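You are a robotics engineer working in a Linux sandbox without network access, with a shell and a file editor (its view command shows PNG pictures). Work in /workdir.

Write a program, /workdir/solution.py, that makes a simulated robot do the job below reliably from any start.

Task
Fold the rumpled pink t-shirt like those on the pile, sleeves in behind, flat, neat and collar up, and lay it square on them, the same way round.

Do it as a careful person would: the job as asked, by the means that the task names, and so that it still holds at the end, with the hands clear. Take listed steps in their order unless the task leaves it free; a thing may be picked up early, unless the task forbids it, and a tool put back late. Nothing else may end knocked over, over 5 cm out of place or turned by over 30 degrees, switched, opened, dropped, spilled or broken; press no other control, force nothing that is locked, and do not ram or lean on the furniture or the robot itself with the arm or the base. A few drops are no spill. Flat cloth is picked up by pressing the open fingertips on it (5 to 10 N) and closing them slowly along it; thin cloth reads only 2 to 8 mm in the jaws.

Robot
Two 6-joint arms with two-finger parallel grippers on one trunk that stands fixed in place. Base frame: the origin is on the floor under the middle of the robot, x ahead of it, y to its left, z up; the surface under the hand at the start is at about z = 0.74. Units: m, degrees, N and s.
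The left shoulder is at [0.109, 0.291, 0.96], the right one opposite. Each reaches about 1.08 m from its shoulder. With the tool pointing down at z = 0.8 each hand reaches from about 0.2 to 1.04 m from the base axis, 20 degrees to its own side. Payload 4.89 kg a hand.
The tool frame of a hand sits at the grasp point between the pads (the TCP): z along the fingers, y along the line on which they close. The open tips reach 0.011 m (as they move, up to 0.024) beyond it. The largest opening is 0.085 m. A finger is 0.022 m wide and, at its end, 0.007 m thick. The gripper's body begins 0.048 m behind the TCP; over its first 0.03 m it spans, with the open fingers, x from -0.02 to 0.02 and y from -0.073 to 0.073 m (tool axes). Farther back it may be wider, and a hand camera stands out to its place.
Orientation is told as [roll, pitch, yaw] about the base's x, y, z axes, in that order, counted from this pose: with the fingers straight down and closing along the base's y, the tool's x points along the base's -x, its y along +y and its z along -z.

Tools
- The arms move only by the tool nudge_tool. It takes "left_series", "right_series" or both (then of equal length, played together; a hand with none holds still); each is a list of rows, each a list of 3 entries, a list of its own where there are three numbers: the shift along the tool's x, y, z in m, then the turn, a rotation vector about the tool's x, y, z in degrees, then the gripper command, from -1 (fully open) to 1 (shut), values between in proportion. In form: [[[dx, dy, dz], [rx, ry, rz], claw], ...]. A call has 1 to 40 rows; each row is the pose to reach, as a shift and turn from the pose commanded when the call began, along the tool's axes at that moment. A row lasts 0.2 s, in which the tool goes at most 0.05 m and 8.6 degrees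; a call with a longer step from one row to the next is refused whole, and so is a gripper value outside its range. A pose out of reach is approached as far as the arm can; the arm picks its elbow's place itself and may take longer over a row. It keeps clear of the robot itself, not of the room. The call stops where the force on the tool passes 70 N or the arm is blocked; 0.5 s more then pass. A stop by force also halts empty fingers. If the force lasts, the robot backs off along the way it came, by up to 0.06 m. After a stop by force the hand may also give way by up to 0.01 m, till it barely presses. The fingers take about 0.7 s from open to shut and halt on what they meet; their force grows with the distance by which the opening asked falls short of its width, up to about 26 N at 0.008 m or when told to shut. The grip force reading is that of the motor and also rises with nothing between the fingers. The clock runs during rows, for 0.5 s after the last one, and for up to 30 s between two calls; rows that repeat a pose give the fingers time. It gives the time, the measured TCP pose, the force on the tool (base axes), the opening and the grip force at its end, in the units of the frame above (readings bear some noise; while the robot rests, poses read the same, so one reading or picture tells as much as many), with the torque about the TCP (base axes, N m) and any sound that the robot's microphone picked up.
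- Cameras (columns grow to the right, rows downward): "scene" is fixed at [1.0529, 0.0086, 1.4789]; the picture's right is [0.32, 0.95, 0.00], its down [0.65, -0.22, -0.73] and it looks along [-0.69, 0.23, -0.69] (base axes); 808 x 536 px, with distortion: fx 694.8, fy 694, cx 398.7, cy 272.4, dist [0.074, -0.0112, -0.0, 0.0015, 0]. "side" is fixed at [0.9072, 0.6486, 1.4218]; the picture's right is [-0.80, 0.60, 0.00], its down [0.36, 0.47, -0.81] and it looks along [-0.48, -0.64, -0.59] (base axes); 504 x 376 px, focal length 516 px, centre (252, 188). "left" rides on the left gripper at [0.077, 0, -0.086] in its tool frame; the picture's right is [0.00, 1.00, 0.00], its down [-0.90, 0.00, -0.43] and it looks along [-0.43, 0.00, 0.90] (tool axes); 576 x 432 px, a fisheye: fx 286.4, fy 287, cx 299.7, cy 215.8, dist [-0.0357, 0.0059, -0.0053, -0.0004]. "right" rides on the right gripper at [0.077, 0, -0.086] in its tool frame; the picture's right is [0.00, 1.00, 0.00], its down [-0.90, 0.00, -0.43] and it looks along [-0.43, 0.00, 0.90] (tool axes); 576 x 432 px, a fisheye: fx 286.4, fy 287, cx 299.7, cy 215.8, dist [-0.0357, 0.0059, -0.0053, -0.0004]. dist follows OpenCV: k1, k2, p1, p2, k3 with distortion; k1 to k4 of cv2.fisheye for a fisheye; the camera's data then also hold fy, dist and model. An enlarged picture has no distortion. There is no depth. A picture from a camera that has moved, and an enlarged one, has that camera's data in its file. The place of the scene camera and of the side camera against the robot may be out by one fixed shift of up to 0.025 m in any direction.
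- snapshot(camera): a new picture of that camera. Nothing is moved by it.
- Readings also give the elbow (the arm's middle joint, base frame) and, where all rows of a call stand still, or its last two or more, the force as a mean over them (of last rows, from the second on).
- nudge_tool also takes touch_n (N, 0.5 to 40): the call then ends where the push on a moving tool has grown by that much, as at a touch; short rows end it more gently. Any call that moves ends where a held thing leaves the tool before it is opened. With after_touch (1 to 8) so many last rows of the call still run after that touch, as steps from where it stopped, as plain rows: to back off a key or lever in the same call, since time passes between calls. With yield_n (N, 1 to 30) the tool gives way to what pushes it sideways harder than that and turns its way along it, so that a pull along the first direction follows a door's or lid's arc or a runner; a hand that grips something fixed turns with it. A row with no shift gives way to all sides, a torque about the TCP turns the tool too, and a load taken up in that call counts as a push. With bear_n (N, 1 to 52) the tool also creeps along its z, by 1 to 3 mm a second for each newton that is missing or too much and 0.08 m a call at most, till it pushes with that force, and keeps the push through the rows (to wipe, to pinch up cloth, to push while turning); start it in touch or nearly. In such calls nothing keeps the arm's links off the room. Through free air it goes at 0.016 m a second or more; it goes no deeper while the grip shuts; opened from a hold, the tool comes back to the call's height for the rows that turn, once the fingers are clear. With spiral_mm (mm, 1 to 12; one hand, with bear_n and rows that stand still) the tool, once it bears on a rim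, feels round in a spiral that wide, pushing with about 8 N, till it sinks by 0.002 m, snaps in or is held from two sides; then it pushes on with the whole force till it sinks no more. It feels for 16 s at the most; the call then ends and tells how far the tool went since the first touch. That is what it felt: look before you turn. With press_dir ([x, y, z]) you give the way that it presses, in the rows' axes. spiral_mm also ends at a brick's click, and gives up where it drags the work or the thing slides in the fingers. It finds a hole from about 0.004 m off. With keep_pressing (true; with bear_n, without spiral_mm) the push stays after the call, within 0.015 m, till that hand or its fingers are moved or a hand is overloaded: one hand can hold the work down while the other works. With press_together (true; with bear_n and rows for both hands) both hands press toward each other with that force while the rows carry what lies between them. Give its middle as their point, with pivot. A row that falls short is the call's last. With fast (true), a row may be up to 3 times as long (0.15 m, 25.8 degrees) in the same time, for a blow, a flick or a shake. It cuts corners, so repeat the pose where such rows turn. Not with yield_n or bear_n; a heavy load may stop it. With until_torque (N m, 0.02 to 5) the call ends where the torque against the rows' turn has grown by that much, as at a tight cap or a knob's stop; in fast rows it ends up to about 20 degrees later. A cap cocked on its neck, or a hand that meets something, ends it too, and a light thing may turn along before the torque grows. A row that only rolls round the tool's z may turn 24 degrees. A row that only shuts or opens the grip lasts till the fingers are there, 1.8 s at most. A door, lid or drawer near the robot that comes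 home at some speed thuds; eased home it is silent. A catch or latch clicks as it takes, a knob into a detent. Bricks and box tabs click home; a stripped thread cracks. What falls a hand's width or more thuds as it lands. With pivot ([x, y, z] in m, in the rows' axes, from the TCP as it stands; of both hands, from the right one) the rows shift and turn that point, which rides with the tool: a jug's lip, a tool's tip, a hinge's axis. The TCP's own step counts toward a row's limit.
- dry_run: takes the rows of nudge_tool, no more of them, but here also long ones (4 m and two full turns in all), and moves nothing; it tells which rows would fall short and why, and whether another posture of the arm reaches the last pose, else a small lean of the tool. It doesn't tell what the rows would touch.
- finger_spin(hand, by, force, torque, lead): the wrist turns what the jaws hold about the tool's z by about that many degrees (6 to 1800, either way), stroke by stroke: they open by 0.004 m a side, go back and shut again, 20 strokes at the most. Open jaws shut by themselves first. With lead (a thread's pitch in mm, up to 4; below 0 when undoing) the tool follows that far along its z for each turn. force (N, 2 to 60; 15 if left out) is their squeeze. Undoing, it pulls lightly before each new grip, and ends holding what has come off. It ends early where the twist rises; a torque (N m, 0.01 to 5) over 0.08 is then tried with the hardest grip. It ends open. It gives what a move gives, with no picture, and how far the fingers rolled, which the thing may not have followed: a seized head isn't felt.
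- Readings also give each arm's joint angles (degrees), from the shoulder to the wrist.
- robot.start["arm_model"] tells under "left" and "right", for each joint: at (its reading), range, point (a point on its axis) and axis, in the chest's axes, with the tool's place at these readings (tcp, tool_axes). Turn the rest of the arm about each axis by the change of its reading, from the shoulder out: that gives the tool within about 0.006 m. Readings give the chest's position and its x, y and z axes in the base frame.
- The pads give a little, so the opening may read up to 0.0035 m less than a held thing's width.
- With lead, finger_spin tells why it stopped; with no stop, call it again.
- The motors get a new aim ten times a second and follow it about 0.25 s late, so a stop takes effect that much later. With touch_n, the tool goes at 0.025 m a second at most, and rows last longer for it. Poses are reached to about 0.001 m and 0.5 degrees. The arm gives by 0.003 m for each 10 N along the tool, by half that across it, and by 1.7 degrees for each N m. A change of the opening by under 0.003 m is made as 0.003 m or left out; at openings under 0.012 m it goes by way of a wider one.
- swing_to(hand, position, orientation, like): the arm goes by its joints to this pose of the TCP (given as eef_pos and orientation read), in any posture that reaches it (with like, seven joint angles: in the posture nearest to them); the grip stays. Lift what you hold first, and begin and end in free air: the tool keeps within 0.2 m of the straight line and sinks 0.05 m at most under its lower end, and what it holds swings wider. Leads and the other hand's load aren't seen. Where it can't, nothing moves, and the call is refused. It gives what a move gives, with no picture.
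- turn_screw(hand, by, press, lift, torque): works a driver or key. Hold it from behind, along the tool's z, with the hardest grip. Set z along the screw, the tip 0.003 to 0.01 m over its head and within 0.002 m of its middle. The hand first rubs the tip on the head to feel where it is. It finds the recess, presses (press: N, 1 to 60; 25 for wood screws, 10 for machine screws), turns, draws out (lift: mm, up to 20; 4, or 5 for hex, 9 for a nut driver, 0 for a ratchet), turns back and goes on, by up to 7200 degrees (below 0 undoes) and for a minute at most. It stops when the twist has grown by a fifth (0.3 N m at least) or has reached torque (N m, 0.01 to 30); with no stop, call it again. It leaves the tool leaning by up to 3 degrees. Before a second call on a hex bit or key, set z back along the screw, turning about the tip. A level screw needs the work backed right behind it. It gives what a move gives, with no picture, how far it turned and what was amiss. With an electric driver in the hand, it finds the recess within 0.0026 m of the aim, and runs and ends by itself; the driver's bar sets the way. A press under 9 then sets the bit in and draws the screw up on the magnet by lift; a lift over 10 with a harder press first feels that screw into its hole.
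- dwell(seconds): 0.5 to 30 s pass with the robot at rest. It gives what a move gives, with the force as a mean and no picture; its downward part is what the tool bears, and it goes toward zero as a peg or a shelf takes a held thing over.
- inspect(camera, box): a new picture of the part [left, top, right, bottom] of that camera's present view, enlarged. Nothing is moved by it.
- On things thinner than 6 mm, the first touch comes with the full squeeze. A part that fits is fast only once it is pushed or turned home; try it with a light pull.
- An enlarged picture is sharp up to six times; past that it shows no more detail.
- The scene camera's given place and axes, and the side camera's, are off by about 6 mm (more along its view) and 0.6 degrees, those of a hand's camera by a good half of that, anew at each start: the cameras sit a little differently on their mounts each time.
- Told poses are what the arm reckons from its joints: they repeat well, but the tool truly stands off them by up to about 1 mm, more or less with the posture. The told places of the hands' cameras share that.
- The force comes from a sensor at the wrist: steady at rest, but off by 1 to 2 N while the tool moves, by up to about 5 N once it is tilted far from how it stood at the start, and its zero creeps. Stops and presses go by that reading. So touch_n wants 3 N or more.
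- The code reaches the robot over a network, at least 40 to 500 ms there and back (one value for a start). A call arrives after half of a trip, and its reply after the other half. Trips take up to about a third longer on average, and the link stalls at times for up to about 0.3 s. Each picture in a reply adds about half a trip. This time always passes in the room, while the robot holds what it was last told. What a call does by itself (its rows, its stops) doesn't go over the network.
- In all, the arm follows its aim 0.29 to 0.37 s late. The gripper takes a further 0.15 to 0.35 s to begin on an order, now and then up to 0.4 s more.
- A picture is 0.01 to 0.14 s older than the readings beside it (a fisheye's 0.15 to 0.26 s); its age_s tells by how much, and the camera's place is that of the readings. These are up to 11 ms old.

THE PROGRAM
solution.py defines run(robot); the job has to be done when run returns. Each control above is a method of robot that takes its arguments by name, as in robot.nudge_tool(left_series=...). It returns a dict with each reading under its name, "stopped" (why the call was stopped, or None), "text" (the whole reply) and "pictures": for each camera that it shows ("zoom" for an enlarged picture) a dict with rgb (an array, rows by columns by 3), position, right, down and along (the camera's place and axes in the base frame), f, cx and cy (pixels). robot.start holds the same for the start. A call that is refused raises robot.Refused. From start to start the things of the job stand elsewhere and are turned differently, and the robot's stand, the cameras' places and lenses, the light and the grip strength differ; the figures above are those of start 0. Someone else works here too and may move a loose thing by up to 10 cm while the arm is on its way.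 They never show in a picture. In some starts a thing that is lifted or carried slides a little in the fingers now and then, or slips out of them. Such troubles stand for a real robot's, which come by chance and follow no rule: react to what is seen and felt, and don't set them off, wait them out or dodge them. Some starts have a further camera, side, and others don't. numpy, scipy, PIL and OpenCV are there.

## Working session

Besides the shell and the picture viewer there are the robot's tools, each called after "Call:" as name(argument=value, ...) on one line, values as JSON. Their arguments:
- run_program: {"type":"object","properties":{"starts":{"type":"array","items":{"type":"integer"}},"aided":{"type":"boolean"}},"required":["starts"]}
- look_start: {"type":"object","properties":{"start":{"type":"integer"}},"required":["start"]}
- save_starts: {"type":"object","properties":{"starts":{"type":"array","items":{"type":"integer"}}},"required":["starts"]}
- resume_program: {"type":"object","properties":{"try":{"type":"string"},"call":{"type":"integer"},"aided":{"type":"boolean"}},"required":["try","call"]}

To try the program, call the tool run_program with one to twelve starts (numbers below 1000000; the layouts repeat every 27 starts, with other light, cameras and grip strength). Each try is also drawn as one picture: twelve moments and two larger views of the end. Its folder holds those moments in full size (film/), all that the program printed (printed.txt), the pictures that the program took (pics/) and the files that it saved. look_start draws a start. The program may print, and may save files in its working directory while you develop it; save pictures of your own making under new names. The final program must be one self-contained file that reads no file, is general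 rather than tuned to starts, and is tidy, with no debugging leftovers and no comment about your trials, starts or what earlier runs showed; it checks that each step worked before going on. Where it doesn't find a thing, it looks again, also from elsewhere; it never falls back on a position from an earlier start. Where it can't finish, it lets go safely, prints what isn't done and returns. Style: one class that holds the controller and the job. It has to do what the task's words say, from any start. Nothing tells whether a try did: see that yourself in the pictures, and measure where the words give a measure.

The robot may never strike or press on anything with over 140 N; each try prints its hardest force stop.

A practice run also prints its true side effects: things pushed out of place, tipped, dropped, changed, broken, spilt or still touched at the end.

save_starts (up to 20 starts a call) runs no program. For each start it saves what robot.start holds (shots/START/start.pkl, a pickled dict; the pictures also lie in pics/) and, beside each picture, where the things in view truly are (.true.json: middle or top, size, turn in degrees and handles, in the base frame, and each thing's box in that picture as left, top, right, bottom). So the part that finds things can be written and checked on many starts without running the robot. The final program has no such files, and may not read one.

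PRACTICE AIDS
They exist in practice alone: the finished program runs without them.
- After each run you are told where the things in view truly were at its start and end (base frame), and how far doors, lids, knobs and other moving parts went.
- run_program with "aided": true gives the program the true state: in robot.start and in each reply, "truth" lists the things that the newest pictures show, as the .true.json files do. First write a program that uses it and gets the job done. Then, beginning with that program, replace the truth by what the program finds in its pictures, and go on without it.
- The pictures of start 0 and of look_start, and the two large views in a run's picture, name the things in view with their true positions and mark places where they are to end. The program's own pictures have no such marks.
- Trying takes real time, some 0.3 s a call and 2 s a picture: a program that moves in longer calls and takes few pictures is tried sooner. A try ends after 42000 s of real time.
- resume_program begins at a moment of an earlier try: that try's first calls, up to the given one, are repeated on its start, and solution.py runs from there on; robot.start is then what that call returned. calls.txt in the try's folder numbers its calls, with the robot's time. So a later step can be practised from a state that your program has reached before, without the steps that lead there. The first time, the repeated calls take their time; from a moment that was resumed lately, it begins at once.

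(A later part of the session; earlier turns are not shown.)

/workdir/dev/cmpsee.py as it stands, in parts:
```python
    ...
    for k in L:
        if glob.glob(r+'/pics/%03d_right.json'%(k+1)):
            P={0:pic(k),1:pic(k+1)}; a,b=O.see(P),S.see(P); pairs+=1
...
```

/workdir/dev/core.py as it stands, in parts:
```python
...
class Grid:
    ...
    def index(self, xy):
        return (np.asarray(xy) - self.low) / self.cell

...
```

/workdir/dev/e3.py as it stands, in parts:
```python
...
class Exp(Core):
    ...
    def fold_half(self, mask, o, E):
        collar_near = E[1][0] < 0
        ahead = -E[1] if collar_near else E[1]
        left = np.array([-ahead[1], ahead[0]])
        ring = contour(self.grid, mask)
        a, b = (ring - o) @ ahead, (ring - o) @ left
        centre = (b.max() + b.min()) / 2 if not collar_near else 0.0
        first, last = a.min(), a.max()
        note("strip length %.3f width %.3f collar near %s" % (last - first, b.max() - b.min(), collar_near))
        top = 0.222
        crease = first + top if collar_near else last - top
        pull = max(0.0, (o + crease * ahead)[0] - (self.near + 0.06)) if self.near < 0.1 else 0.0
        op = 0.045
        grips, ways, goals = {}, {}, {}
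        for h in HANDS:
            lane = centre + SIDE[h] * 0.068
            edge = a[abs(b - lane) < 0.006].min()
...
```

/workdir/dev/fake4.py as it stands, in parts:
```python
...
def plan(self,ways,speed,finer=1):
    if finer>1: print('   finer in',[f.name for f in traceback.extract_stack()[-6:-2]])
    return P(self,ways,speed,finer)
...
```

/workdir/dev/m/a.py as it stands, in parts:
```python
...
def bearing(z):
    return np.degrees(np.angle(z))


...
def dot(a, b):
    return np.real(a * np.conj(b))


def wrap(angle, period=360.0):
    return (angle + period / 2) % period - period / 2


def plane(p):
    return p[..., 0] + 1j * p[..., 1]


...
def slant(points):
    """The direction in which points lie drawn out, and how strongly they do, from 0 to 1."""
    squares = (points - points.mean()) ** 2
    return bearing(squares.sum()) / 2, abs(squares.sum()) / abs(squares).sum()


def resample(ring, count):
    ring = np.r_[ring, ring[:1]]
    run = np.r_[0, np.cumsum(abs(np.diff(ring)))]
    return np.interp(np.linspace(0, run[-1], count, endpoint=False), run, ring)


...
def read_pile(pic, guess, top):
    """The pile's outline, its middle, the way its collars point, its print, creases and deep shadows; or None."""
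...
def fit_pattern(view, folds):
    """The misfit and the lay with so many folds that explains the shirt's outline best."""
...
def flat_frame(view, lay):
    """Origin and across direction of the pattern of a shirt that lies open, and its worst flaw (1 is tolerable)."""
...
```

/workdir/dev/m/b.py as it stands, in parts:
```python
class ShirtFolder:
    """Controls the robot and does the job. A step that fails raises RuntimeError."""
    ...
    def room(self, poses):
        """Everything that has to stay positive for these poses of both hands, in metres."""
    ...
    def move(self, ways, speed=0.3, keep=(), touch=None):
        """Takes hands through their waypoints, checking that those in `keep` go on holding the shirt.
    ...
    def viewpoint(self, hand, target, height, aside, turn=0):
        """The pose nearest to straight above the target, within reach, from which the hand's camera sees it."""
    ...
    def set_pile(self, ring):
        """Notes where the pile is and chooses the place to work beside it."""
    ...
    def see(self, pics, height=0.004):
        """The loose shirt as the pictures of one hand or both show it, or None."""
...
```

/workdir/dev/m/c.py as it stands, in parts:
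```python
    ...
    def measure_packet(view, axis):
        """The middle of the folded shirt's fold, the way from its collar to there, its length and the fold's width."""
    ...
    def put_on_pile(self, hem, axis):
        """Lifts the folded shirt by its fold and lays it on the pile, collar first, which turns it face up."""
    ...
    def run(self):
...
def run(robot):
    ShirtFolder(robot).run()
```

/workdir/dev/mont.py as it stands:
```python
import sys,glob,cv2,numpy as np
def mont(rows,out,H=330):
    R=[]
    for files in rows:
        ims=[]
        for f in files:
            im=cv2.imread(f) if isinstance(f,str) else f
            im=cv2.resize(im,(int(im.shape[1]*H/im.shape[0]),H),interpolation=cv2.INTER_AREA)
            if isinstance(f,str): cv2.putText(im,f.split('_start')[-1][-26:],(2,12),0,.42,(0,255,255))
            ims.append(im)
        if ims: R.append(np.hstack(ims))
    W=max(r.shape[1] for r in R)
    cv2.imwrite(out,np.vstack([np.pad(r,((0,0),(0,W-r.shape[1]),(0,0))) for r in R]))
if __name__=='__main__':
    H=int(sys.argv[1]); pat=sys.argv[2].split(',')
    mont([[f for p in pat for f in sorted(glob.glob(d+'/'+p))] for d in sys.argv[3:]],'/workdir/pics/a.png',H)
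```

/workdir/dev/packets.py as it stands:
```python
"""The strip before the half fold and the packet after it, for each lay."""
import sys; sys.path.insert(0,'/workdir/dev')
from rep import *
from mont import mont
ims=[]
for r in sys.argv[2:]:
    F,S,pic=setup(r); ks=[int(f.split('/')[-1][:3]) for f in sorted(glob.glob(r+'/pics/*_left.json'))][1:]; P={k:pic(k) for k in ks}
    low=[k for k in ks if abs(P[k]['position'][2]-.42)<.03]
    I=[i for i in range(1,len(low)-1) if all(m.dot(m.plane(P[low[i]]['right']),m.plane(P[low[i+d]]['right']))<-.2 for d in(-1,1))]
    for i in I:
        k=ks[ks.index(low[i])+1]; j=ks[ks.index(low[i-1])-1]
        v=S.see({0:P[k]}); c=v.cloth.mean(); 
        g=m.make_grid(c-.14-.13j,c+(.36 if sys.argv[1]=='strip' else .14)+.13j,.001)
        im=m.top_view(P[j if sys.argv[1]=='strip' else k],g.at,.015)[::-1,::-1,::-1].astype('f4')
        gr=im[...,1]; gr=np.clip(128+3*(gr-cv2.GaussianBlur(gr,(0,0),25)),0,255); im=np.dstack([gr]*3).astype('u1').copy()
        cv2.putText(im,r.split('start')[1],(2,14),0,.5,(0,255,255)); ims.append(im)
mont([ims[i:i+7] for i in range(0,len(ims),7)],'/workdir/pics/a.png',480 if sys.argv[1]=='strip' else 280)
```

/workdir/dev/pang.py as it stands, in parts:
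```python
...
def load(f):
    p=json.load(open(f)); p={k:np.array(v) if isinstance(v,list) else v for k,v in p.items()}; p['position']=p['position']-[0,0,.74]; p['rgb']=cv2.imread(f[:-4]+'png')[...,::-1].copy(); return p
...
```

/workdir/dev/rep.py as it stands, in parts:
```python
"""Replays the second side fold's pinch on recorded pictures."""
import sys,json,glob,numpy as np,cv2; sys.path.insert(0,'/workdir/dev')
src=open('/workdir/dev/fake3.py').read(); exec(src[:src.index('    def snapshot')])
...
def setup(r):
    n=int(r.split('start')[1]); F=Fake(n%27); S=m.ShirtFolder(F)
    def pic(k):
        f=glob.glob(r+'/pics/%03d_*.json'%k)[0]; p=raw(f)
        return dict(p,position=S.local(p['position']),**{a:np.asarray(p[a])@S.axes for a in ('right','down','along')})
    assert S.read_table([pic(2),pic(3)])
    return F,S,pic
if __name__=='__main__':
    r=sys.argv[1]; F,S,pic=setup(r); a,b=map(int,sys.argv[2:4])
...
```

```bash
cd /workdir && cat > dev/lay.py <<'E'
"""Planned rows of the lay, on the recorded pictures of a run."""
import sys; sys.path.insert(0,'/workdir/dev')
from rep import *
def lays(r):
    F,S,pic=setup(r); ks=[int(f.split('/')[-1][:3]) for f in sorted(glob.glob(r+'/pics/*_left.json'))][1:]; P={k:pic(k) for k in ks}
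    low=[k for k in ks if abs(P[k]['position'][2]-.42)<.03]
    I=[i for i in range(1,len(low)-1) if all(m.dot(m.plane(P[low[i]]['right']),m.plane(P[low[i+d]]['right']))<-.2 for d in(-1,1))]
    for i in I:
        k=ks[ks.index(low[i])+1]
        yield F,S,pic,low[i-1],low[i],k,low[i+1]
def replay(r,show=True):
    out=[]
    for F,S,pic,k0,k1,k,k2 in lays(r):
        S.move({h:[dict(pose=S.viewpoint(h,S.centre,.55,.2),opening=m.OPEN,give=m.AIMED)] for h in m.BOTH},.6)
        pile=m.read_pile(pic(k0),S.pile.mean(),.042); S.set_pile(pile.ring); S.pile_top=.042
        S.measure_pile=lambda:(pile,0j); view=S.see({0:pic(k),1:pic(k+1)}); S.look=lambda:view
        log=[]; plan=m.ShirtFolder.plan
        def p(ways,speed,finer=1):
            rows=plan(S,ways,speed,finer); log.append(rows); return rows
        S.plan=p
        fold,axis,length,width=S.measure_packet(view,1+0j)
        S.put_on_pile(fold+.218*axis,1+0j); del S.plan
        out.append((S,pile,log))
        if show:
            print(r,'length %.3f width %.3f'%(length,width),'axis %.0f'%m.bearing(axis),'pile axis %.0f'%m.bearing(pile.axis))
            for j,rows in enumerate(log[1:]):
                ix=[len(rows)-1] if j!=3 else range(1,len(rows),2)
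                for i in ix:
                    q=rows[i]; z=(m.plane(q)-pile.middle)/pile.axis*1000
                    print(' ',j,' | '.join('%4.0f %4.0f h%3.0f  y%4.0f p%4.0f r%4.0f'%(z[h].real,z[h].imag,1000*q[h,2],q[h,3]-m.bearing(pile.axis),q[h,4],q[h,5]) for h in m.BOTH),'room %.3f #%d'%(S.room(q).min(),S.room(q).argmin()))
    return out
if __name__=='__main__':
    for r in sys.argv[1:]: replay(r)
E
python3 dev/lay.py runs/030_start271800 runs/030_start924119 runs/030_start921993 runs/022_start353028 runs/030_start77851 runs/030_start751982
```

```text
runs/030_start271800 length 0.211 width 0.154 axis -10 pile axis 6
  0  145 -322 h 31  y  75 p  -1 r  15 |  113 -434 h 30  y  74 p  34 r  15 room 0.012 #24
  1  118 -315 h  0  y  75 p  -1 r  15 |   86 -426 h  0  y  74 p  34 r  15 room 0.014 #24
  2    7 -284 h274  y  75 p   1 r   0 |  -25 -395 h274  y  74 p  33 r  -0 room 0.009 #24
  3   25 -228 h273  y  77 p   0 r  -2 |   -2 -341 h273  y  76 p  34 r  -3 room 0.010 #24
  3   42 -173 h272  y  79 p   0 r  -5 |   20 -286 h272  y  79 p  33 r  -5 room 0.010 #24
  3   60 -118 h272  y  80 p   0 r  -7 |   42 -232 h271  y  81 p  33 r  -7 room 0.010 #24
  3   78  -62 h271  y  82 p   1 r -10 |   64 -177 h271  y  84 p  33 r -10 room 0.010 #24
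  3   95   -7 h270  y  84 p   1 r -13 |   86 -122 h270  y  86 p  33 r -12 room 0.009 #24
  3  113   48 h269  y  85 p   1 r -16 |  108  -68 h269  y  89 p  33 r -15 room 0.009 #24
  3  113   48 h256  y  85 p   1 r -16 |  108  -68 h256  y  89 p  33 r -15 room 0.009 #24
  4  -75   56 h 72  y  88 p   5 r  -3 |  -80  -60 h 72  y  88 p  31 r -27 room 0.011 #18
  5 -120   58 h142  y  89 p   7 r   5 | -125  -58 h142  y  98 p  35 r -21 room 0.010 #18
runs/030_start271800 length 0.217 width 0.166 axis 7 pile axis 6
  0  125 -306 h 30  y  92 p  -0 r  15 |  128 -424 h 30  y  91 p  34 r  15 room 0.012 #24
  1   97 -307 h  0  y  92 p  -0 r  15 |  100 -425 h  0  y  91 p  34 r  15 room 0.014 #24
  2  -18 -310 h274  y  92 p   1 r   0 |  -15 -428 h274  y  91 p  33 r  -0 room 0.009 #24
  3    4 -250 h273  y  91 p   1 r  -2 |    5 -368 h273  y  91 p  33 r  -3 room 0.011 #24
  3   26 -190 h272  y  90 p   1 r  -5 |   26 -308 h272  y  90 p  33 r  -5 room 0.010 #24
  3   48 -130 h272  y  89 p   1 r  -8 |   47 -248 h271  y  90 p  33 r  -7 room 0.010 #24
  3   69  -71 h271  y  88 p   1 r -10 |   67 -189 h271  y  89 p  33 r -10 room 0.010 #24
  3   91  -11 h270  y  87 p   1 r -13 |   88 -129 h270  y  89 p  33 r -12 room 0.010 #24
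  3  113   49 h269  y  86 p   2 r -16 |  108  -69 h269  y  88 p  32 r -14 room 0.010 #24
  3  113   49 h256  y  86 p   2 r -16 |  108  -69 h256  y  89 p  32 r -14 room 0.010 #24
  4  -75   57 h 72  y  88 p   5 r  -3 |  -80  -61 h 72  y  88 p  31 r -27 room 0.011 #10
  5 -120   59 h142  y  89 p   7 r   5 | -126  -58 h142  y  98 p  34 r -21 room 0.010 #18
runs/030_start924119 length 0.221 width 0.171 axis 5 pile axis -6
  0   69 -275 h 30  y 101 p   1 r  15 |   93 -395 h 30  y 101 p  33 r  15 room 0.012 #24
  1   41 -280 h  0  y 101 p   1 r  15 |   65 -400 h  0  y 101 p  33 r  15 room 0.014 #24
  2  -72 -303 h274  y 102 p   2 r   0 |  -48 -423 h274  y 101 p  32 r   0 room 0.010 #24
  3  -41 -244 h273  y  99 p   2 r  -4 |  -22 -364 h273  y  99 p  32 r  -4 room 0.011 #24
  3  -10 -185 h272  y  97 p   2 r  -8 |    4 -306 h272  y  97 p  32 r  -7 room 0.011 #24
  3   21 -126 h272  y  94 p   2 r -11 |   30 -247 h271  y  95 p  32 r -11 room 0.010 #24
  3   52  -67 h271  y  91 p   2 r -15 |   56 -188 h271  y  93 p  32 r -15 room 0.010 #24
  3   82   -8 h270  y  89 p   3 r -19 |   82 -130 h270  y  91 p  32 r -18 room 0.010 #24
  3  113   51 h269  y  86 p   3 r -23 |  108  -71 h269  y  88 p  32 r -22 room 0.010 #24
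  3  113   51 h256  y  86 p   3 r -23 |  108  -71 h256  y  88 p  32 r -22 room 0.010 #24
  4  -74   59 h 72  y  97 p  13 r -35 |  -80  -63 h 72  y  91 p  34 r -55 room 0.006 #10
  5 -121   61 h142  y  99 p  14 r -38 | -126  -62 h142  y  96 p  37 r -55 room 0.009 #24
runs/030_start921993 length 0.226 width 0.153 axis -4 pile axis 8
  0   27 -334 h 31  y  78 p  -1 r  15 |    3 -447 h 30  y  78 p  34 r  15 room 0.012 #24
  1    0 -328 h  0  y  78 p  -1 r  15 |  -24 -441 h  0  y  78 p  34 r  15 room 0.014 #24
  2 -113 -303 h274  y  78 p   1 r   0 | -137 -417 h274  y  78 p  33 r  -0 room 0.009 #24
  3  -75 -245 h273  y  80 p   0 r  -4 |  -96 -359 h273  y  79 p  33 r  -3 room 0.010 #24
  3  -37 -186 h273  y  81 p   0 r  -9 |  -55 -301 h273  y  81 p  33 r  -7 room 0.010 #24
  3    0 -128 h272  y  82 p   1 r -13 |  -14 -242 h272  y  83 p  33 r -10 room 0.010 #24
  3   38  -69 h271  y  83 p   1 r -17 |   26 -184 h271  y  85 p  33 r -15 room 0.010 #24
  3   76  -10 h270  y  85 p   2 r -17 |   67 -126 h270  y  87 p  33 r -26 room 0.009 #24
  3  113   48 h269  y  87 p   3 r -19 |  108  -68 h269  y  88 p  32 r -39 room 0.010 #12
  3  113   48 h256  y  87 p   4 r -18 |  108  -68 h256  y  88 p  32 r -39 room 0.011 #24
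  4  -75   56 h 72  y  86 p   3 r -35 |  -80  -60 h 72  y  89 p  32 r -48 room 0.010 #24
  5 -120   58 h142  y  91 p   6 r -26 | -126  -58 h142  y  91 p  33 r -49 room 0.011 #6
runs/022_start353028 length 0.214 width 0.156 axis 6 pile axis -13
  0  195 -275 h 31  y 110 p  -1 r  15 |  233 -385 h 30  y 109 p  34 r  15 room 0.012 #24
  1  168 -285 h  0  y 110 p  -1 r  15 |  207 -394 h  0  y 109 p  34 r  15 room 0.014 #24
  2   59 -323 h274  y 110 p   1 r   0 |   98 -432 h274  y 109 p  33 r  -0 room 0.009 #24
  3   68 -261 h273  y 106 p   0 r  -2 |  100 -372 h273  y 106 p  34 r  -3 room 0.010 #24
  3   77 -199 h272  y 102 p  -0 r  -5 |  101 -311 h272  y 102 p  34 r  -5 room 0.010 #24
  3   86 -137 h272  y  98 p   0 r  -7 |  103 -250 h271  y  99 p  34 r  -7 room 0.010 #24
  3   95  -75 h271  y  94 p   0 r -10 |  105 -189 h271  y  96 p  33 r -10 room 0.009 #24
  3  104  -14 h270  y  89 p   1 r -13 |  106 -129 h270  y  92 p  33 r -12 room 0.009 #24
  3  113   48 h269  y  85 p   1 r -16 |  108  -68 h269  y  89 p  33 r -15 room 0.009 #24
  3  113   48 h256  y  85 p   1 r -16 |  108  -68 h256  y  89 p  33 r -15 room 0.009 #24
  4  -75   56 h 72  y  87 p   8 r   5 |  -80  -60 h 72  y  88 p  30 r -24 room 0.008 #10
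  5 -119   55 h142  y  85 p  11 r   8 | -125  -60 h142  y  99 p  34 r -19 room 0.006 #24
runs/030_start77851 length 0.228 width 0.181 axis -4 pile axis 0
  0   37 -279 h 30  y  86 p   4 r  15 |   27 -412 h 30  y  86 p  31 r  15 room 0.013 #24
  1    9 -277 h  0  y  86 p   4 r  15 |   -1 -410 h  0  y  86 p  31 r  15 room 0.015 #24
  2 -107 -268 h276  y  86 p   5 r   0 | -117 -401 h276  y  86 p  30 r   0 room 0.012 #24
  3  -70 -214 h275  y  86 p   4 r  -6 |  -80 -347 h275  y  86 p  30 r  -6 room 0.013 #24
  3  -33 -160 h274  y  86 p   4 r -12 |  -42 -293 h274  y  86 p  31 r -12 room 0.013 #24
  3    4 -106 h274  y  87 p   5 r -18 |   -4 -239 h274  y  87 p  31 r -19 room 0.013 #24
  3   41  -51 h273  y  87 p   5 r -24 |   33 -185 h273  y  87 p  31 r -27 room 0.013 #24
  3   78    3 h272  y  87 p   5 r -30 |   71 -131 h272  y  89 p  31 r -39 room 0.016 #24
  3   96   30 h272  y  87 p   5 r -33 |   90 -104 h272  y  90 p  32 r -47 room 0.022 #24
  3  115   57 h271  y  87 p   5 r -36 |  109  -77 h271  y  91 p  34 r -60 room 0.007 #12
  3  115   57 h258  y  87 p   5 r -36 |  109  -77 h258  y  91 p  34 r -59 room 0.008 #12
  4  -75   65 h 72  y  95 p  11 r -38 |  -81  -68 h 72  y  89 p  32 r -54 room 0.008 #10
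  5 -121   67 h142  y  98 p  12 r -37 | -127  -66 h142  y  91 p  33 r -55 room 0.012 #10
runs/030_start751982 length 0.214 width 0.180 axis 0 pile axis 0
  0  226 -303 h 30  y  90 p   3 r  15 |  226 -435 h 30  y  90 p  31 r  15 room 0.013 #24
  1  198 -303 h  0  y  90 p   3 r  15 |  198 -435 h  0  y  90 p  31 r  15 room 0.015 #24
  2   83 -303 h274  y  90 p   4 r   0 |   83 -435 h274  y  90 p  30 r   0 room 0.011 #24
  3   88 -243 h273  y  90 p   4 r  -1 |   87 -376 h273  y  90 p  31 r  -1 room 0.012 #24
  3   93 -184 h272  y  89 p   4 r  -3 |   91 -316 h272  y  89 p  31 r  -2 room 0.012 #24
  3   98 -124 h272  y  89 p   4 r  -4 |   95 -256 h271  y  89 p  31 r  -4 room 0.012 #24
  3  103  -64 h271  y  88 p   4 r  -5 |  100 -196 h271  y  88 p  31 r  -5 room 0.012 #24
  3  108   -4 h270  y  88 p   4 r  -6 |  104 -136 h270  y  88 p  31 r  -6 room 0.012 #24
  3  114   56 h269  y  87 p   4 r  -8 |  108  -76 h269  y  88 p  30 r  -7 room 0.011 #24
  3  114   56 h256  y  87 p   4 r  -8 |  108  -76 h256  y  88 p  30 r  -7 room 0.012 #24
  4  -74   64 h 72  y  87 p  13 r   9 |  -80  -68 h 72  y  89 p  31 r -12 room 0.007 #10
  5 -120   66 h142  y  91 p  16 r  14 | -126  -66 h142  y  99 p  35 r  -6 room 0.010 #10
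```

```bash
cd /workdir && python3 dev/packets.py packet runs/030_*
```

```text
(no output)
```

View /workdir/pics/a.png

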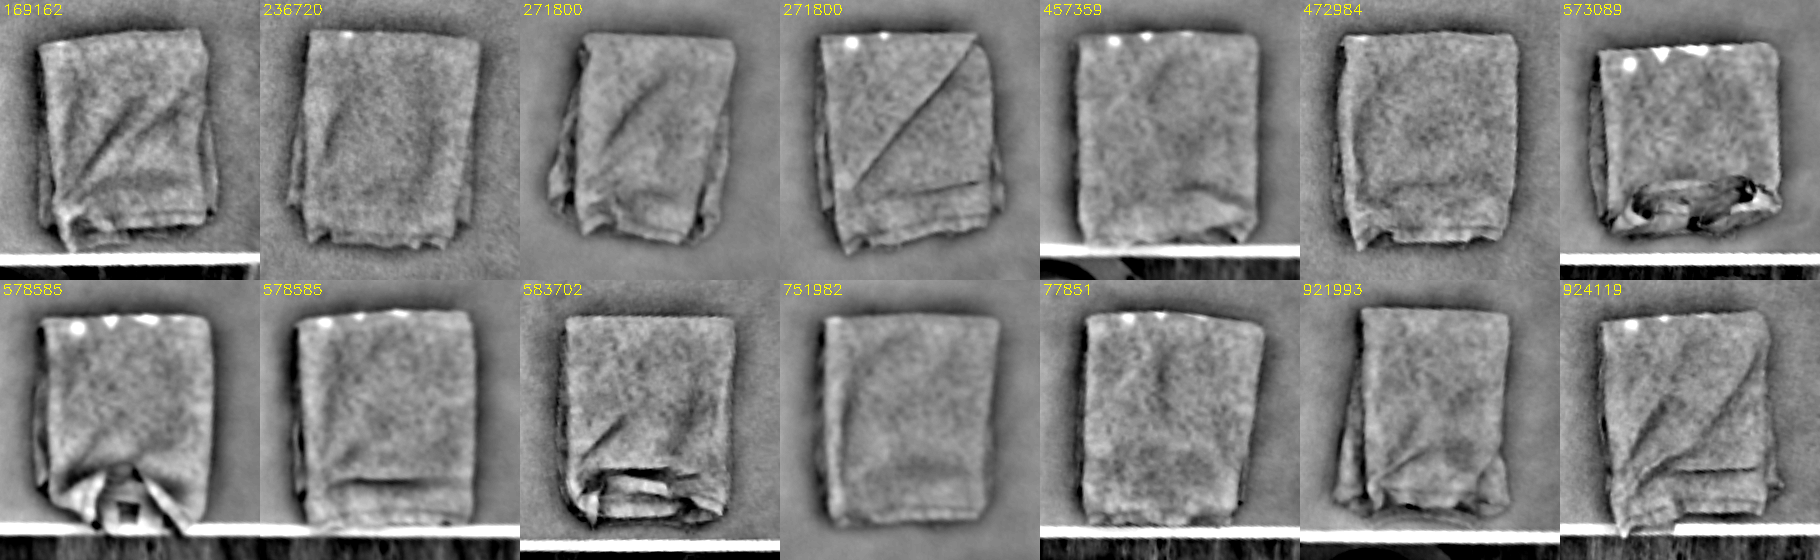

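```bash
cd /workdir && cat > dev/shear.py <<'E'
"""Packet's shape against the lay's result."""
import sys,pickle; sys.path.insert(0,'/workdir/dev')
from lay import *
from multiprocessing import Pool
def one(r):
    out=[]
    try:
        for F,S,pic,k0,k1,k,k2 in lays(r):
            ks=[int(f.split('/')[-1][:3]) for f in sorted(glob.glob(r+'/pics/*_left.json'))]
            both=[j for j in ks if glob.glob(r+'/pics/%03d_right.json'%(j+1)) and j<k0]
            b=m.read_pile(pic(k0),S.pile.mean(),.042); S.set_pile(b.ring); a=m.read_pile(pic(k2),S.pile.mean(),.068)
            V=[S.see({0:pic(j),1:pic(j+1)}) for j in both[-3:]+[k]]
            o,ac,fl=m.flat_frame(V[0],m.fit_pattern(V[0],0)[1])
            out.append(dict(r=r,n=int(r.split('start')[1]),ks=both[-3:]+[k],k0=k0,k2=k2,b=b,a=a,o=o,ac=ac,flaw=fl,rings=[v.ring for v in V],cloth=[v.cloth for v in V[2:]],skew=S.skew))
    except Exception as e: print(r,repr(e))
    return out
if __name__=='__main__':
    rs=[r for r in sorted(glob.glob('runs/0*')) if int(r[5:8])>=int(sys.argv[1])]
    R=sum(Pool(4).map(one,rs),[]); pickle.dump(R,open('dev/shear.pkl','wb')); print(len(R))
E
nproc; time python3 dev/shear.py 18
```

```text
2
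runs/023_start353028 IndexError('list index out of range')
runs/024_start275396 IndexError('list index out of range')
runs/025_start275396 IndexError('list index out of range')
runs/026_start275396 IndexError('list index out of range')
runs/027_start275396 IndexError('list index out of range')
runs/030_start457359 IndexError('list index out of range')
95
real	0m38.790s
user	1m10.169s
sys	0m5.698s
```

```bash
cd /workdir && cat > dev/shear2.py <<'E'
import sys,pickle; sys.path.insert(0,'/workdir/dev')
from stages import m,np
from types import SimpleNamespace as N
np.set_printoptions(legacy='1.25',suppress=True,precision=2,linewidth=200)
R=pickle.load(open('dev/shear.pkl','rb')); T=[]
def sect(z,level,w=.015):
    r,l=np.percentile(z.imag[abs(z.real-level)<w],[2,98]); return complex(level,(r+l)/2),l-r+.004
for d in R:
    ax=-1j*d['ac']; o=d['o']
    try: fold,axis,length,width=m.ShirtFolder.measure_packet(N(cloth=d['cloth'][1]),ax)
    except RuntimeError: continue
    z=(d['rings'][3]-fold)/axis; e=z[(z.real>-.035)&(abs(z.imag)<width/2-.018)]
    foldang=-np.degrees(np.arctan(np.polyfit(e.imag,e.real,1)[0]))
    s=(d['cloth'][0]-o)/ax  # hem at 0, collar at -0.43
    (c1,w1),(c2,w2),(c3,w3)=sect(s,-.36),sect(s,-.22),sect(s,-.05)
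    p=(d['cloth'][1]-o)/ax; (p1,pw1),(p2,pw2)=sect(p,-.36),sect(p,-.24)
    b,a=d['b'],d['a']; turn=m.wrap(m.slant(a.print)[0]-m.slant(b.print)[0],180)
    q=(m.resample(a.ring,400)-b.middle)/b.axis
    d.update(axis=m.bearing(axis/ax),foldang=foldang,turn=turn,width=width,length=length,strip=m.bearing(c2-c1),low=m.bearing(c3-c2),w=(w1,w2,w3),c=(c1.imag,c2.imag,c3.imag),p=(p1.imag,p2.imag),area=len(a.print)/len(b.print),shift=(a.print.mean()-b.print.mean())/b.axis)
    T.append(d)
if __name__=='__main__':
    for d in sorted(T,key=lambda d:d['turn']):
        print(d['r'][5:8],'%7d L%2d'%(d['n'],d['n']%27),'turn %5.1f area %.2f | axis %5.1f fold %5.1f strip %5.1f low %5.1f | W %.0f L %.0f'%(d['turn'],d['area'],d['axis'],d['foldang'],d['strip'],d['low'],1000*d['width'],1000*d['length']),'sw',np.round(1000*np.array(d['w'])),'sc',np.round(1000*np.array(d['c'])),'pc',np.round(1000*np.array(d['p'])))
    X=np.array([[1,d['axis'],d['foldang'],d['strip']] for d in T]); y=np.array([d['turn'] for d in T])
    k=np.linalg.lstsq(X,y,rcond=None)[0]; print(k,y.std(),(y-X@k).std()); print(np.corrcoef(np.c_[X[:,1:],y].T))
E
python3 dev/shear2.py
```

```text
030  271800 L18 turn -16.7 area 0.90 | axis  -5.5 fold   7.1 strip  -2.0 low   2.5 | W 154 L 211 sw [172. 147. 122.] sc [-2. -7.  1.] pc [-1. -8.]
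018  912441 L 3 turn  -6.8 area 0.94 | axis  -6.4 fold   7.6 strip  -4.3 low   7.8 | W 159 L 212 sw [172. 143. 142.] sc [ -5. -15.   8.] pc [ -5. -17.]
028  678348 L 0 turn  -6.5 area 0.94 | axis  -1.8 fold   3.4 strip  -1.1 low   2.7 | W 170 L 219 sw [174. 152. 152.] sc [ 2. -1.  7.] pc [3. 0.]
029  729997 L25 turn  -5.9 area 0.94 | axis   0.5 fold   3.6 strip  -0.4 low   0.3 | W 162 L 224 sw [166. 150. 134.] sc [9. 8. 9.] pc [ 9. 11.]
029  149575 L22 turn  -4.6 area 0.90 | axis  -0.3 fold   0.6 strip  -0.1 low   0.8 | W 180 L 229 sw [175. 165. 156.] sc [2. 2. 4.] pc [2. 1.]
019  522577 L19 turn  -3.8 area 0.87 | axis  -4.1 fold   4.1 strip  -4.0 low   6.0 | W 177 L 220 sw [179. 156. 150.] sc [ -6. -16.   2.] pc [ -9. -16.]
029  292434 L24 turn  -3.6 area 0.99 | axis  -0.9 fold  -0.3 strip  -1.4 low  -0.7 | W 172 L 216 sw [186. 157. 138.] sc [-2. -5. -7.] pc [-2. -4.]
028  786680 L 8 turn  -3.6 area 0.95 | axis  -0.8 fold   1.3 strip   0.0 low   0.8 | W 173 L 214 sw [181. 165. 145.] sc [-0. -0.  2.] pc [ 0. -1.]
030  236720 L11 turn  -3.4 area 0.96 | axis  -1.9 fold   2.2 strip  -0.8 low   1.9 | W 175 L 219 sw [183. 166. 150.] sc [-0. -2.  3.] pc [-0. -4.]
022  456324 L24 turn  -3.3 area 0.95 | axis   1.7 fold  -2.0 strip  -0.0 low   0.0 | W 177 L 223 sw [182. 168. 149.] sc [-3. -3. -3.] pc [-5. -2.]
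029  273146 L14 turn  -2.7 area 0.89 | axis   1.5 fold  -0.2 strip   1.8 low   0.7 | W 178 L 224 sw [182. 170. 156.] sc [3. 7. 9.] pc [2. 2.]
019  684729 L 9 turn  -2.5 area 0.90 | axis  -0.3 fold   1.6 strip  -0.8 low  -0.6 | W 189 L 220 sw [179. 178. 163.] sc [ 2. -0. -2.] pc [1. 0.]
022  818207 L26 turn  -2.4 area 0.99 | axis   1.3 fold   1.4 strip   1.0 low  -2.0 | W 164 L 212 sw [174. 149. 146.] sc [ 2.  4. -2.] pc [3. 4.]
030  751982 L 5 turn  -2.4 area 0.95 | axis  -1.5 fold   0.3 strip  -1.8 low  -1.4 | W 180 L 214 sw [178. 168. 152.] sc [ -2.  -6. -10.] pc [-1. -4.]
030  578585 L 2 turn  -2.3 area 0.96 | axis  -1.7 fold  -0.2 strip  -1.9 low  -1.0 | W 179 L 222 sw [180. 165. 159.] sc [ 4. -0. -3.] pc [3. 0.]
028  384635 L20 turn  -2.2 area 0.92 | axis   0.3 fold   0.4 strip   0.6 low   2.1 | W 182 L 221 sw [182. 172. 160.] sc [ 3.  4. 11.] pc [3. 4.]
019  149669 L 8 turn  -2.1 area 0.95 | axis  -1.6 fold  -1.0 strip   0.2 low   2.4 | W 179 L 221 sw [182. 172. 154.] sc [ 3.  3. 10.] pc [3. 0.]
028  765304 L16 turn  -2.0 area 0.97 | axis  -1.9 fold   1.7 strip  -1.4 low   0.1 | W 180 L 219 sw [186. 172. 158.] sc [ 3. -0. -0.] pc [ 2. -2.]
020  159721 L16 turn  -1.9 area 0.94 | axis   0.3 fold   0.8 strip  -0.3 low   0.5 | W 184 L 221 sw [180. 171. 156.] sc [-2. -3. -2.] pc [-1. -1.]
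020  206607 L 3 turn  -1.7 area 1.00 | axis   2.0 fold  -1.1 strip   2.1 low   2.0 | W 184 L 224 sw [175. 172. 159.] sc [-5.  0.  6.] pc [-4. -0.]
028  309243 L12 turn  -1.7 area 0.99 | axis  -1.6 fold   1.3 strip  -0.9 low   2.3 | W 168 L 218 sw [180. 158. 141.] sc [ 2. -0.  7.] pc [ 2. -3.]
018  361413 L18 turn  -1.6 area 0.98 | axis  -0.9 fold  -0.5 strip  -0.5 low   0.2 | W 172 L 214 sw [185. 164. 154.] sc [-1. -2. -1.] pc [-1. -1.]
019  822511 L10 turn  -1.5 area 0.91 | axis   1.3 fold   0.7 strip   1.2 low  -2.1 | W 166 L 216 sw [173. 157. 152.] sc [5. 7. 1.] pc [4. 6.]
022  437054 L 5 turn  -1.5 area 0.95 | axis   0.2 fold  -0.4 strip   0.2 low   1.4 | W 183 L 217 sw [182. 176. 163.] sc [-4. -3.  1.] pc [-2. -1.]
019  667123 L 7 turn  -1.5 area 0.92 | axis  -1.4 fold   0.4 strip  -2.1 low   2.9 | W 180 L 222 sw [184. 170. 158.] sc [-1. -6.  2.] pc [-4. -6.]
018  962755 L16 turn  -1.3 area 0.90 | axis  -5.2 fold  -0.0 strip  -5.1 low  -6.4 | W 172 L 225 sw [175. 162. 145.] sc [37. 25.  6.] pc [36. 26.]
022  167958 L18 turn  -1.3 area 0.90 | axis   0.6 fold   1.4 strip   0.2 low  -3.0 | W 172 L 216 sw [179. 160. 158.] sc [ 1.  2. -7.] pc [3. 4.]
028  890807 L23 turn  -1.2 area 0.93 | axis  -1.8 fold   2.2 strip  -2.1 low  -0.5 | W 172 L 219 sw [178. 162. 142.] sc [ -4.  -9. -11.] pc [-5. -8.]
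018  912441 L 3 turn  -1.0 area 0.98 | axis   1.9 fold  -1.4 strip   1.4 low   1.3 | W 181 L 220 sw [182. 176. 156.] sc [0. 4. 7.] pc [-1.  2.]
029  202521 L21 turn  -1.0 area 0.98 | axis  -0.3 fold   1.1 strip   0.3 low   0.2 | W 185 L 229 sw [186. 174. 160.] sc [2. 3. 4.] pc [0. 0.]
029  761488 L 7 turn  -0.9 area 0.92 | axis  -0.8 fold   0.5 strip  -0.7 low  -1.2 | W 187 L 212 sw [178. 174. 162.] sc [ 3.  1. -2.] pc [-1.  1.]
030   77851 L10 turn  -0.8 area 0.94 | axis  -6.9 fold   0.9 strip  -8.5 low  -4.7 | W 181 L 227 sw [268. 243. 226.] sc [84. 63. 49.] pc [37. 28.]
022  592251 L 6 turn  -0.6 area 0.94 | axis   0.4 fold   0.0 strip   0.6 low   0.7 | W 192 L 217 sw [178. 178. 168.] sc [-1.  1.  3.] pc [-1.  0.]
018  635118 L24 turn  -0.6 area 0.94 | axis  -3.9 fold   0.8 strip  -1.9 low  -3.1 | W 172 L 220 sw [176. 166. 144.] sc [  1.  -3. -13.] pc [ 0. -8.]
019  101488 L22 turn  -0.6 area 0.94 | axis  -0.7 fold   1.2 strip  -1.2 low   0.5 | W 180 L 216 sw [174. 174. 156.] sc [ 1. -2. -1.] pc [-0. -3.]
018  684266 L 5 turn  -0.5 area 0.93 | axis  -0.4 fold   2.2 strip  -0.7 low   0.1 | W 182 L 221 sw [177. 174. 163.] sc [-1. -3. -2.] pc [-1. -1.]
029  729997 L25 turn  -0.4 area 0.98 | axis  -6.2 fold   6.0 strip  -5.0 low   0.2 | W 161 L 209 sw [168. 144. 131.] sc [ -4. -16. -15.] pc [ -4. -14.]
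030  169162 L 7 turn  -0.3 area 0.88 | axis   0.4 fold   0.8 strip   1.8 low  -0.9 | W 168 L 218 sw [181. 163. 151.] sc [-2.  2. -0.] pc [-1.  3.]
029  629821 L19 turn  -0.2 area 1.02 | axis  -1.3 fold   1.0 strip  -2.0 low  -0.3 | W 168 L 214 sw [181. 157. 140.] sc [ 3. -2. -3.] pc [ 1. -3.]
028  688150 L 1 turn  -0.2 area 0.86 | axis   0.3 fold  -1.1 strip  -1.5 low  -0.1 | W 188 L 219 sw [185. 175. 156.] sc [-3. -6. -7.] pc [-6. -6.]
028  765304 L16 turn  -0.2 area 0.97 | axis   0.3 fold   0.7 strip   0.6 low   0.8 | W 180 L 211 sw [174. 172. 153.] sc [-3. -1.  1.] pc [-4. -1.]
019  510344 L17 turn  -0.1 area 0.94 | axis   0.2 fold   0.8 strip   0.6 low   0.5 | W 188 L 214 sw [182. 180. 158.] sc [-0.  1.  3.] pc [2. 3.]
028   84702 L 3 turn   0.0 area 0.94 | axis  -0.1 fold   0.3 strip   1.1 low  -1.8 | W 173 L 222 sw [177. 159. 153.] sc [ 2.  4. -1.] pc [1. 1.]
030  578585 L 2 turn   0.0 area 1.08 | axis   1.7 fold   0.4 strip   1.8 low   1.6 | W 178 L 227 sw [180. 168. 148.] sc [ 1.  5. 10.] pc [1. 5.]
029  494264 L 2 turn   0.1 area 0.91 | axis  -0.8 fold   1.7 strip  -0.4 low   1.1 | W 181 L 218 sw [183. 175. 164.] sc [-2. -3.  0.] pc [-2. -5.]
022  275396 L23 turn   0.3 area 0.95 | axis  -3.3 fold   1.5 strip  -1.5 low  -1.3 | W 169 L 218 sw [184. 164. 141.] sc [ -6.  -9. -13.] pc [ -5. -10.]
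020  396214 L16 turn   0.4 area 0.96 | axis  -1.3 fold   3.9 strip  -1.8 low   0.3 | W 176 L 220 sw [182. 168. 147.] sc [-2. -6. -5.] pc [-4. -6.]
020  486758 L 2 turn   0.4 area 1.00 | axis   0.2 fold  -0.9 strip  -0.6 low   0.9 | W 172 L 224 sw [178. 156. 140.] sc [-3. -4. -2.] pc [-3. -4.]
022  275396 L23 turn   0.5 area 0.93 | axis   1.5 fold  -0.5 strip   0.6 low   1.0 | W 174 L 220 sw [184. 162. 144.] sc [-2. -0.  3.] pc [-3. -2.]
028  695020 L13 turn   0.6 area 0.98 | axis   2.7 fold  -1.4 strip   1.6 low   0.6 | W 181 L 219 sw [184. 176. 156.] sc [-2.  2.  4.] pc [-4.  2.]
020  209700 L18 turn   0.7 area 0.97 | axis  -0.2 fold   0.8 strip   0.2 low   1.2 | W 182 L 217 sw [177. 176. 166.] sc [0. 1. 4.] pc [1. 0.]
030  921993 L24 turn   0.7 area 0.96 | axis   0.8 fold   1.8 strip  -0.2 low   0.5 | W 153 L 226 sw [167. 146. 120.] sc [7. 7. 8.] pc [7. 8.]
019  236181 L12 turn   0.8 area 1.18 | axis  -3.3 fold   2.4 strip  -3.0 low  -0.9 | W 170 L 217 sw [175. 157. 144.] sc [ 2. -6. -8.] pc [ 1. -5.]
022  638613 L 9 turn   0.9 area 0.94 | axis  -1.3 fold  -0.5 strip  -1.4 low  -1.2 | W 184 L 215 sw [180. 172. 162.] sc [-1. -5. -8.] pc [ 0. -3.]
030  583702 L16 turn   1.0 area 0.93 | axis  -0.3 fold   0.3 strip   0.6 low   1.7 | W 176 L 216 sw [176. 170. 155.] sc [-0.  1.  6.] pc [0. 0.]
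022  114875 L17 turn   1.2 area 0.90 | axis  -1.5 fold   2.1 strip  -1.6 low  -0.9 | W 180 L 223 sw [176. 170. 157.] sc [ 5.  1. -1.] pc [7. 4.]
020  746727 L15 turn   1.4 area 0.95 | axis   0.6 fold  -3.4 strip   0.5 low   0.6 | W 178 L 214 sw [182. 164. 148.] sc [2. 3. 5.] pc [0. 0.]
030  573089 L14 turn   1.4 area 0.95 | axis  -0.6 fold   0.1 strip   0.1 low   0.6 | W 185 L 199 sw [184. 175. 167.] sc [2. 2. 4.] pc [ 1. -1.]
022  503452 L10 turn   1.6 area 0.94 | axis   3.0 fold  -1.5 strip   2.8 low  -0.0 | W 169 L 224 sw [172. 159. 147.] sc [-2.  5.  5.] pc [-2.  5.]
018  176716 L 1 turn   1.7 area 0.94 | axis  -1.1 fold   1.2 strip  -0.9 low  -0.3 | W 180 L 223 sw [178. 172. 163.] sc [4. 2. 1.] pc [3. 0.]
020  755177 L14 turn   2.1 area 0.90 | axis   1.7 fold  -0.7 strip   0.0 low   1.1 | W 184 L 234 sw [176. 174. 158.] sc [0. 0. 4.] pc [-2. -2.]
019  419979 L21 turn   2.2 area 1.01 | axis   0.6 fold  -1.3 strip   1.4 low  -2.0 | W 164 L 214 sw [172. 148. 144.] sc [4. 8. 2.] pc [6. 7.]
018  395402 L14 turn   2.2 area 0.93 | axis  -1.5 fold   1.4 strip  -0.5 low   0.4 | W 192 L 216 sw [184. 182. 174.] sc [ 1. -0.  1.] pc [ 3. -1.]
029  731024 L26 turn   2.3 area 0.98 | axis  -0.8 fold   0.5 strip  -0.6 low   0.0 | W 182 L 218 sw [180. 174. 162.] sc [-1. -2. -2.] pc [ 0. -2.]
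030  924119 L17 turn   2.3 area 0.87 | axis   4.3 fold  -2.0 strip   3.8 low  -0.1 | W 171 L 221 sw [170. 158. 156.] sc [ 1. 10. 10.] pc [ 4. 11.]
029  315963 L 9 turn   2.5 area 0.93 | axis  -1.0 fold   3.2 strip  -0.8 low  -0.8 | W 187 L 213 sw [178. 180. 170.] sc [ 1. -1. -3.] pc [ 1. -3.]
019  522577 L19 turn   2.7 area 0.96 | axis  -1.3 fold   0.2 strip   0.4 low  -0.1 | W 190 L 222 sw [182. 178. 167.] sc [-1. -1. -1.] pc [-2. -4.]
020  606370 L 4 turn   2.7 area 0.94 | axis   1.0 fold  -0.0 strip   1.8 low  -0.5 | W 173 L 215 sw [180. 162. 153.] sc [1. 6. 4.] pc [2. 4.]
028  323448 L15 turn   2.8 area 0.94 | axis   1.9 fold  -1.9 strip   3.8 low  -0.2 | W 169 L 232 sw [181. 161. 156.] sc [ 3. 12. 12.] pc [3. 6.]
028  149483 L11 turn   2.8 area 0.94 | axis   0.1 fold   0.6 strip  -1.3 low  -0.0 | W 177 L 219 sw [177. 166. 157.] sc [-3. -7. -7.] pc [-7. -7.]
018  609145 L25 turn   3.5 area 0.94 | axis   0.3 fold   1.0 strip   0.0 low   0.9 | W 195 L 213 sw [176. 173. 165.] sc [-2. -2.  1.] pc [-7. -5.]
020  294544 L 1 turn   3.6 area 0.98 | axis   1.6 fold   0.4 strip   1.3 low   0.3 | W 177 L 227 sw [175. 161. 148.] sc [ 6.  9. 10.] pc [-1.  2.]
018  294046 L16 turn   3.6 area 0.95 | axis  -2.4 fold   1.1 strip  -1.1 low  -1.2 | W 178 L 218 sw [172. 163. 142.] sc [ -4.  -7. -10.] pc [ -7. -11.]
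020   74747 L11 turn   4.1 area 0.96 | axis   1.9 fold  -2.3 strip   1.7 low  -2.3 | W 155 L 221 sw [164. 141. 147.] sc [ 6. 10.  3.] pc [ 6. 10.]
019  426546 L 0 turn   4.1 area 0.95 | axis   0.6 fold  -1.3 strip  -0.8 low  -1.0 | W 182 L 221 sw [179. 172. 156.] sc [ 2.  0. -2.] pc [-0.  1.]
020  326705 L 5 turn   4.1 area 0.89 | axis   1.7 fold  -0.0 strip   1.3 low   1.4 | W 172 L 222 sw [180. 166. 152.] sc [1. 5. 9.] pc [2. 4.]
018  275497 L16 turn   4.2 area 0.94 | axis   2.5 fold  -1.1 strip   3.3 low   2.9 | W 175 L 220 sw [178. 164. 150.] sc [-3.  5. 14.] pc [-4.  2.]
022   68794 L25 turn   4.3 area 0.91 | axis  -1.6 fold   0.7 strip  -1.5 low  -2.0 | W 164 L 216 sw [173. 156. 143.] sc [ -1.  -5. -10.] pc [-0. -4.]
030  472984 L25 turn   4.4 area 0.95 | axis  -6.0 fold   2.7 strip  -9.7 low  -5.7 | W 179 L 218 sw [270. 238. 238.] sc [85. 61. 44.] pc [29. 19.]
019  863034 L 6 turn   4.5 area 0.93 | axis   2.2 fold  -1.9 strip   2.4 low  -0.5 | W 171 L 220 sw [180. 160. 158.] sc [-0.  6.  4.] pc [-1.  3.]
020  159721 L16 turn   4.6 area 0.90 | axis   1.9 fold  -0.3 strip   1.3 low  -1.0 | W 167 L 224 sw [170. 156. 156.] sc [-0.  3. -0.] pc [1. 4.]
019  475834 L13 turn   4.6 area 1.00 | axis   2.4 fold  -2.6 strip   1.2 low   1.7 | W 178 L 224 sw [180. 168. 144.] sc [-5. -2.  3.] pc [-5. -4.]
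020  248339 L20 turn   4.7 area 0.96 | axis  -0.1 fold   1.5 strip  -1.0 low   0.7 | W 179 L 218 sw [181. 172. 159.] sc [-1. -3. -1.] pc [-1. -1.]
019  684729 L 9 turn   5.2 area 0.97 | axis   0.6 fold  -0.3 strip   0.4 low  -0.2 | W 183 L 222 sw [183. 174. 158.] sc [-1. -0. -1.] pc [-1.  0.]
028  246082 L 4 turn   5.5 area 0.88 | axis   5.0 fold   3.7 strip   1.0 low   7.9 | W 168 L 223 sw [282. 238. 225.] sc [30. 32. 56.] pc [-23. -22.]
018  917826 L15 turn   5.5 area 0.90 | axis   1.4 fold  -1.1 strip   0.7 low  -0.7 | W 182 L 227 sw [177. 167. 152.] sc [-2.  0. -2.] pc [-2. -1.]
022  638613 L 9 turn   6.0 area 0.90 | axis   0.8 fold   0.0 strip   0.1 low  -0.7 | W 186 L 214 sw [180. 179. 171.] sc [-3. -3. -5.] pc [-1.  2.]
029  861114 L 3 turn   6.4 area 0.94 | axis   0.1 fold  -1.7 strip   0.2 low  -0.1 | W 181 L 218 sw [176. 167. 156.] sc [0. 1. 0.] pc [-0.  0.]
029  676820 L11 turn   7.1 area 0.91 | axis   4.8 fold  -1.8 strip   5.0 low  -2.7 | W 160 L 217 sw [172. 141. 161.] sc [-6.  6. -2.] pc [-5.  4.]
022  240397 L16 turn   7.3 area 0.95 | axis   0.9 fold  -1.0 strip  -0.6 low  -0.9 | W 178 L 222 sw [174. 168. 152.] sc [ 1. -0. -3.] pc [-2.  1.]
030  271800 L18 turn   9.3 area 0.92 | axis   5.8 fold  -5.8 strip   5.2 low  -2.8 | W 166 L 217 sw [180. 154. 155.] sc [-6.  7. -2.] pc [-5.  6.]
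028   84702 L 3 turn  11.8 area 0.94 | axis   5.3 fold  -5.2 strip   4.6 low  -3.2 | W 166 L 213 sw [170. 153. 150.] sc [ 0. 12.  2.] pc [-0. 10.]
018  275276 L11 turn  12.8 area 0.97 | axis   3.9 fold  -3.2 strip   3.5 low  -4.7 | W 168 L 221 sw [174. 152. 167.] sc [ 2. 11. -3.] pc [4. 9.]
022  353028 L 3 turn  25.0 area 0.80 | axis   5.6 fold  -3.4 strip   3.8 low  -3.9 | W 157 L 214 sw [170. 148. 156.] sc [ 1. 10. -1.] pc [ 2. 16.]
020  206607 L 3 turn  73.0 area 0.00 | axis   1.1 fold  -1.9 strip   0.0 low   2.3 | W 166 L 213 sw [174. 150. 150.] sc [-0. -0.  6.] pc [2. 2.]
[ 2.15  1.68 -1.35 -1.53] 8.68668775743821 7.739520381007095
[[ 1.   -0.7   0.9   0.34]
 [-0.7   1.   -0.63 -0.41]
 [ 0.9  -0.63  1.    0.23]
 [ 0.34 -0.41  0.23  1.  ]]/workdir/solution.py:90: RuntimeWarning: Mean of empty slice.
  squares = (points - points.mean()) ** 2
numpy/_core/_methods.py:144: RuntimeWarning: invalid value encountered in scalar divide
  ret = ret.dtype.type(ret / rcount)
/workdir/solution.py:91: RuntimeWarning: invalid value encountered in scalar divide
  return bearing(squares.sum()) / 2, abs(squares.sum()) / abs(squares).sum()
/workdir/dev/shear2.py:19: RuntimeWarning: Mean of empty slice.
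  d.update(axis=m.bearing(axis/ax),foldang=foldang,turn=turn,width=width,length=length,strip=m.bearing(c2-c1),low=m.bearing(c3-c2),w=(w1,w2,w3),c=(c1.imag,c2.imag,c3.imag),p=(p1.imag,p2.imag),area=len(a.print)/len(b.print),shift=(a.print.mean()-b.print.mean())/b.axis)
```

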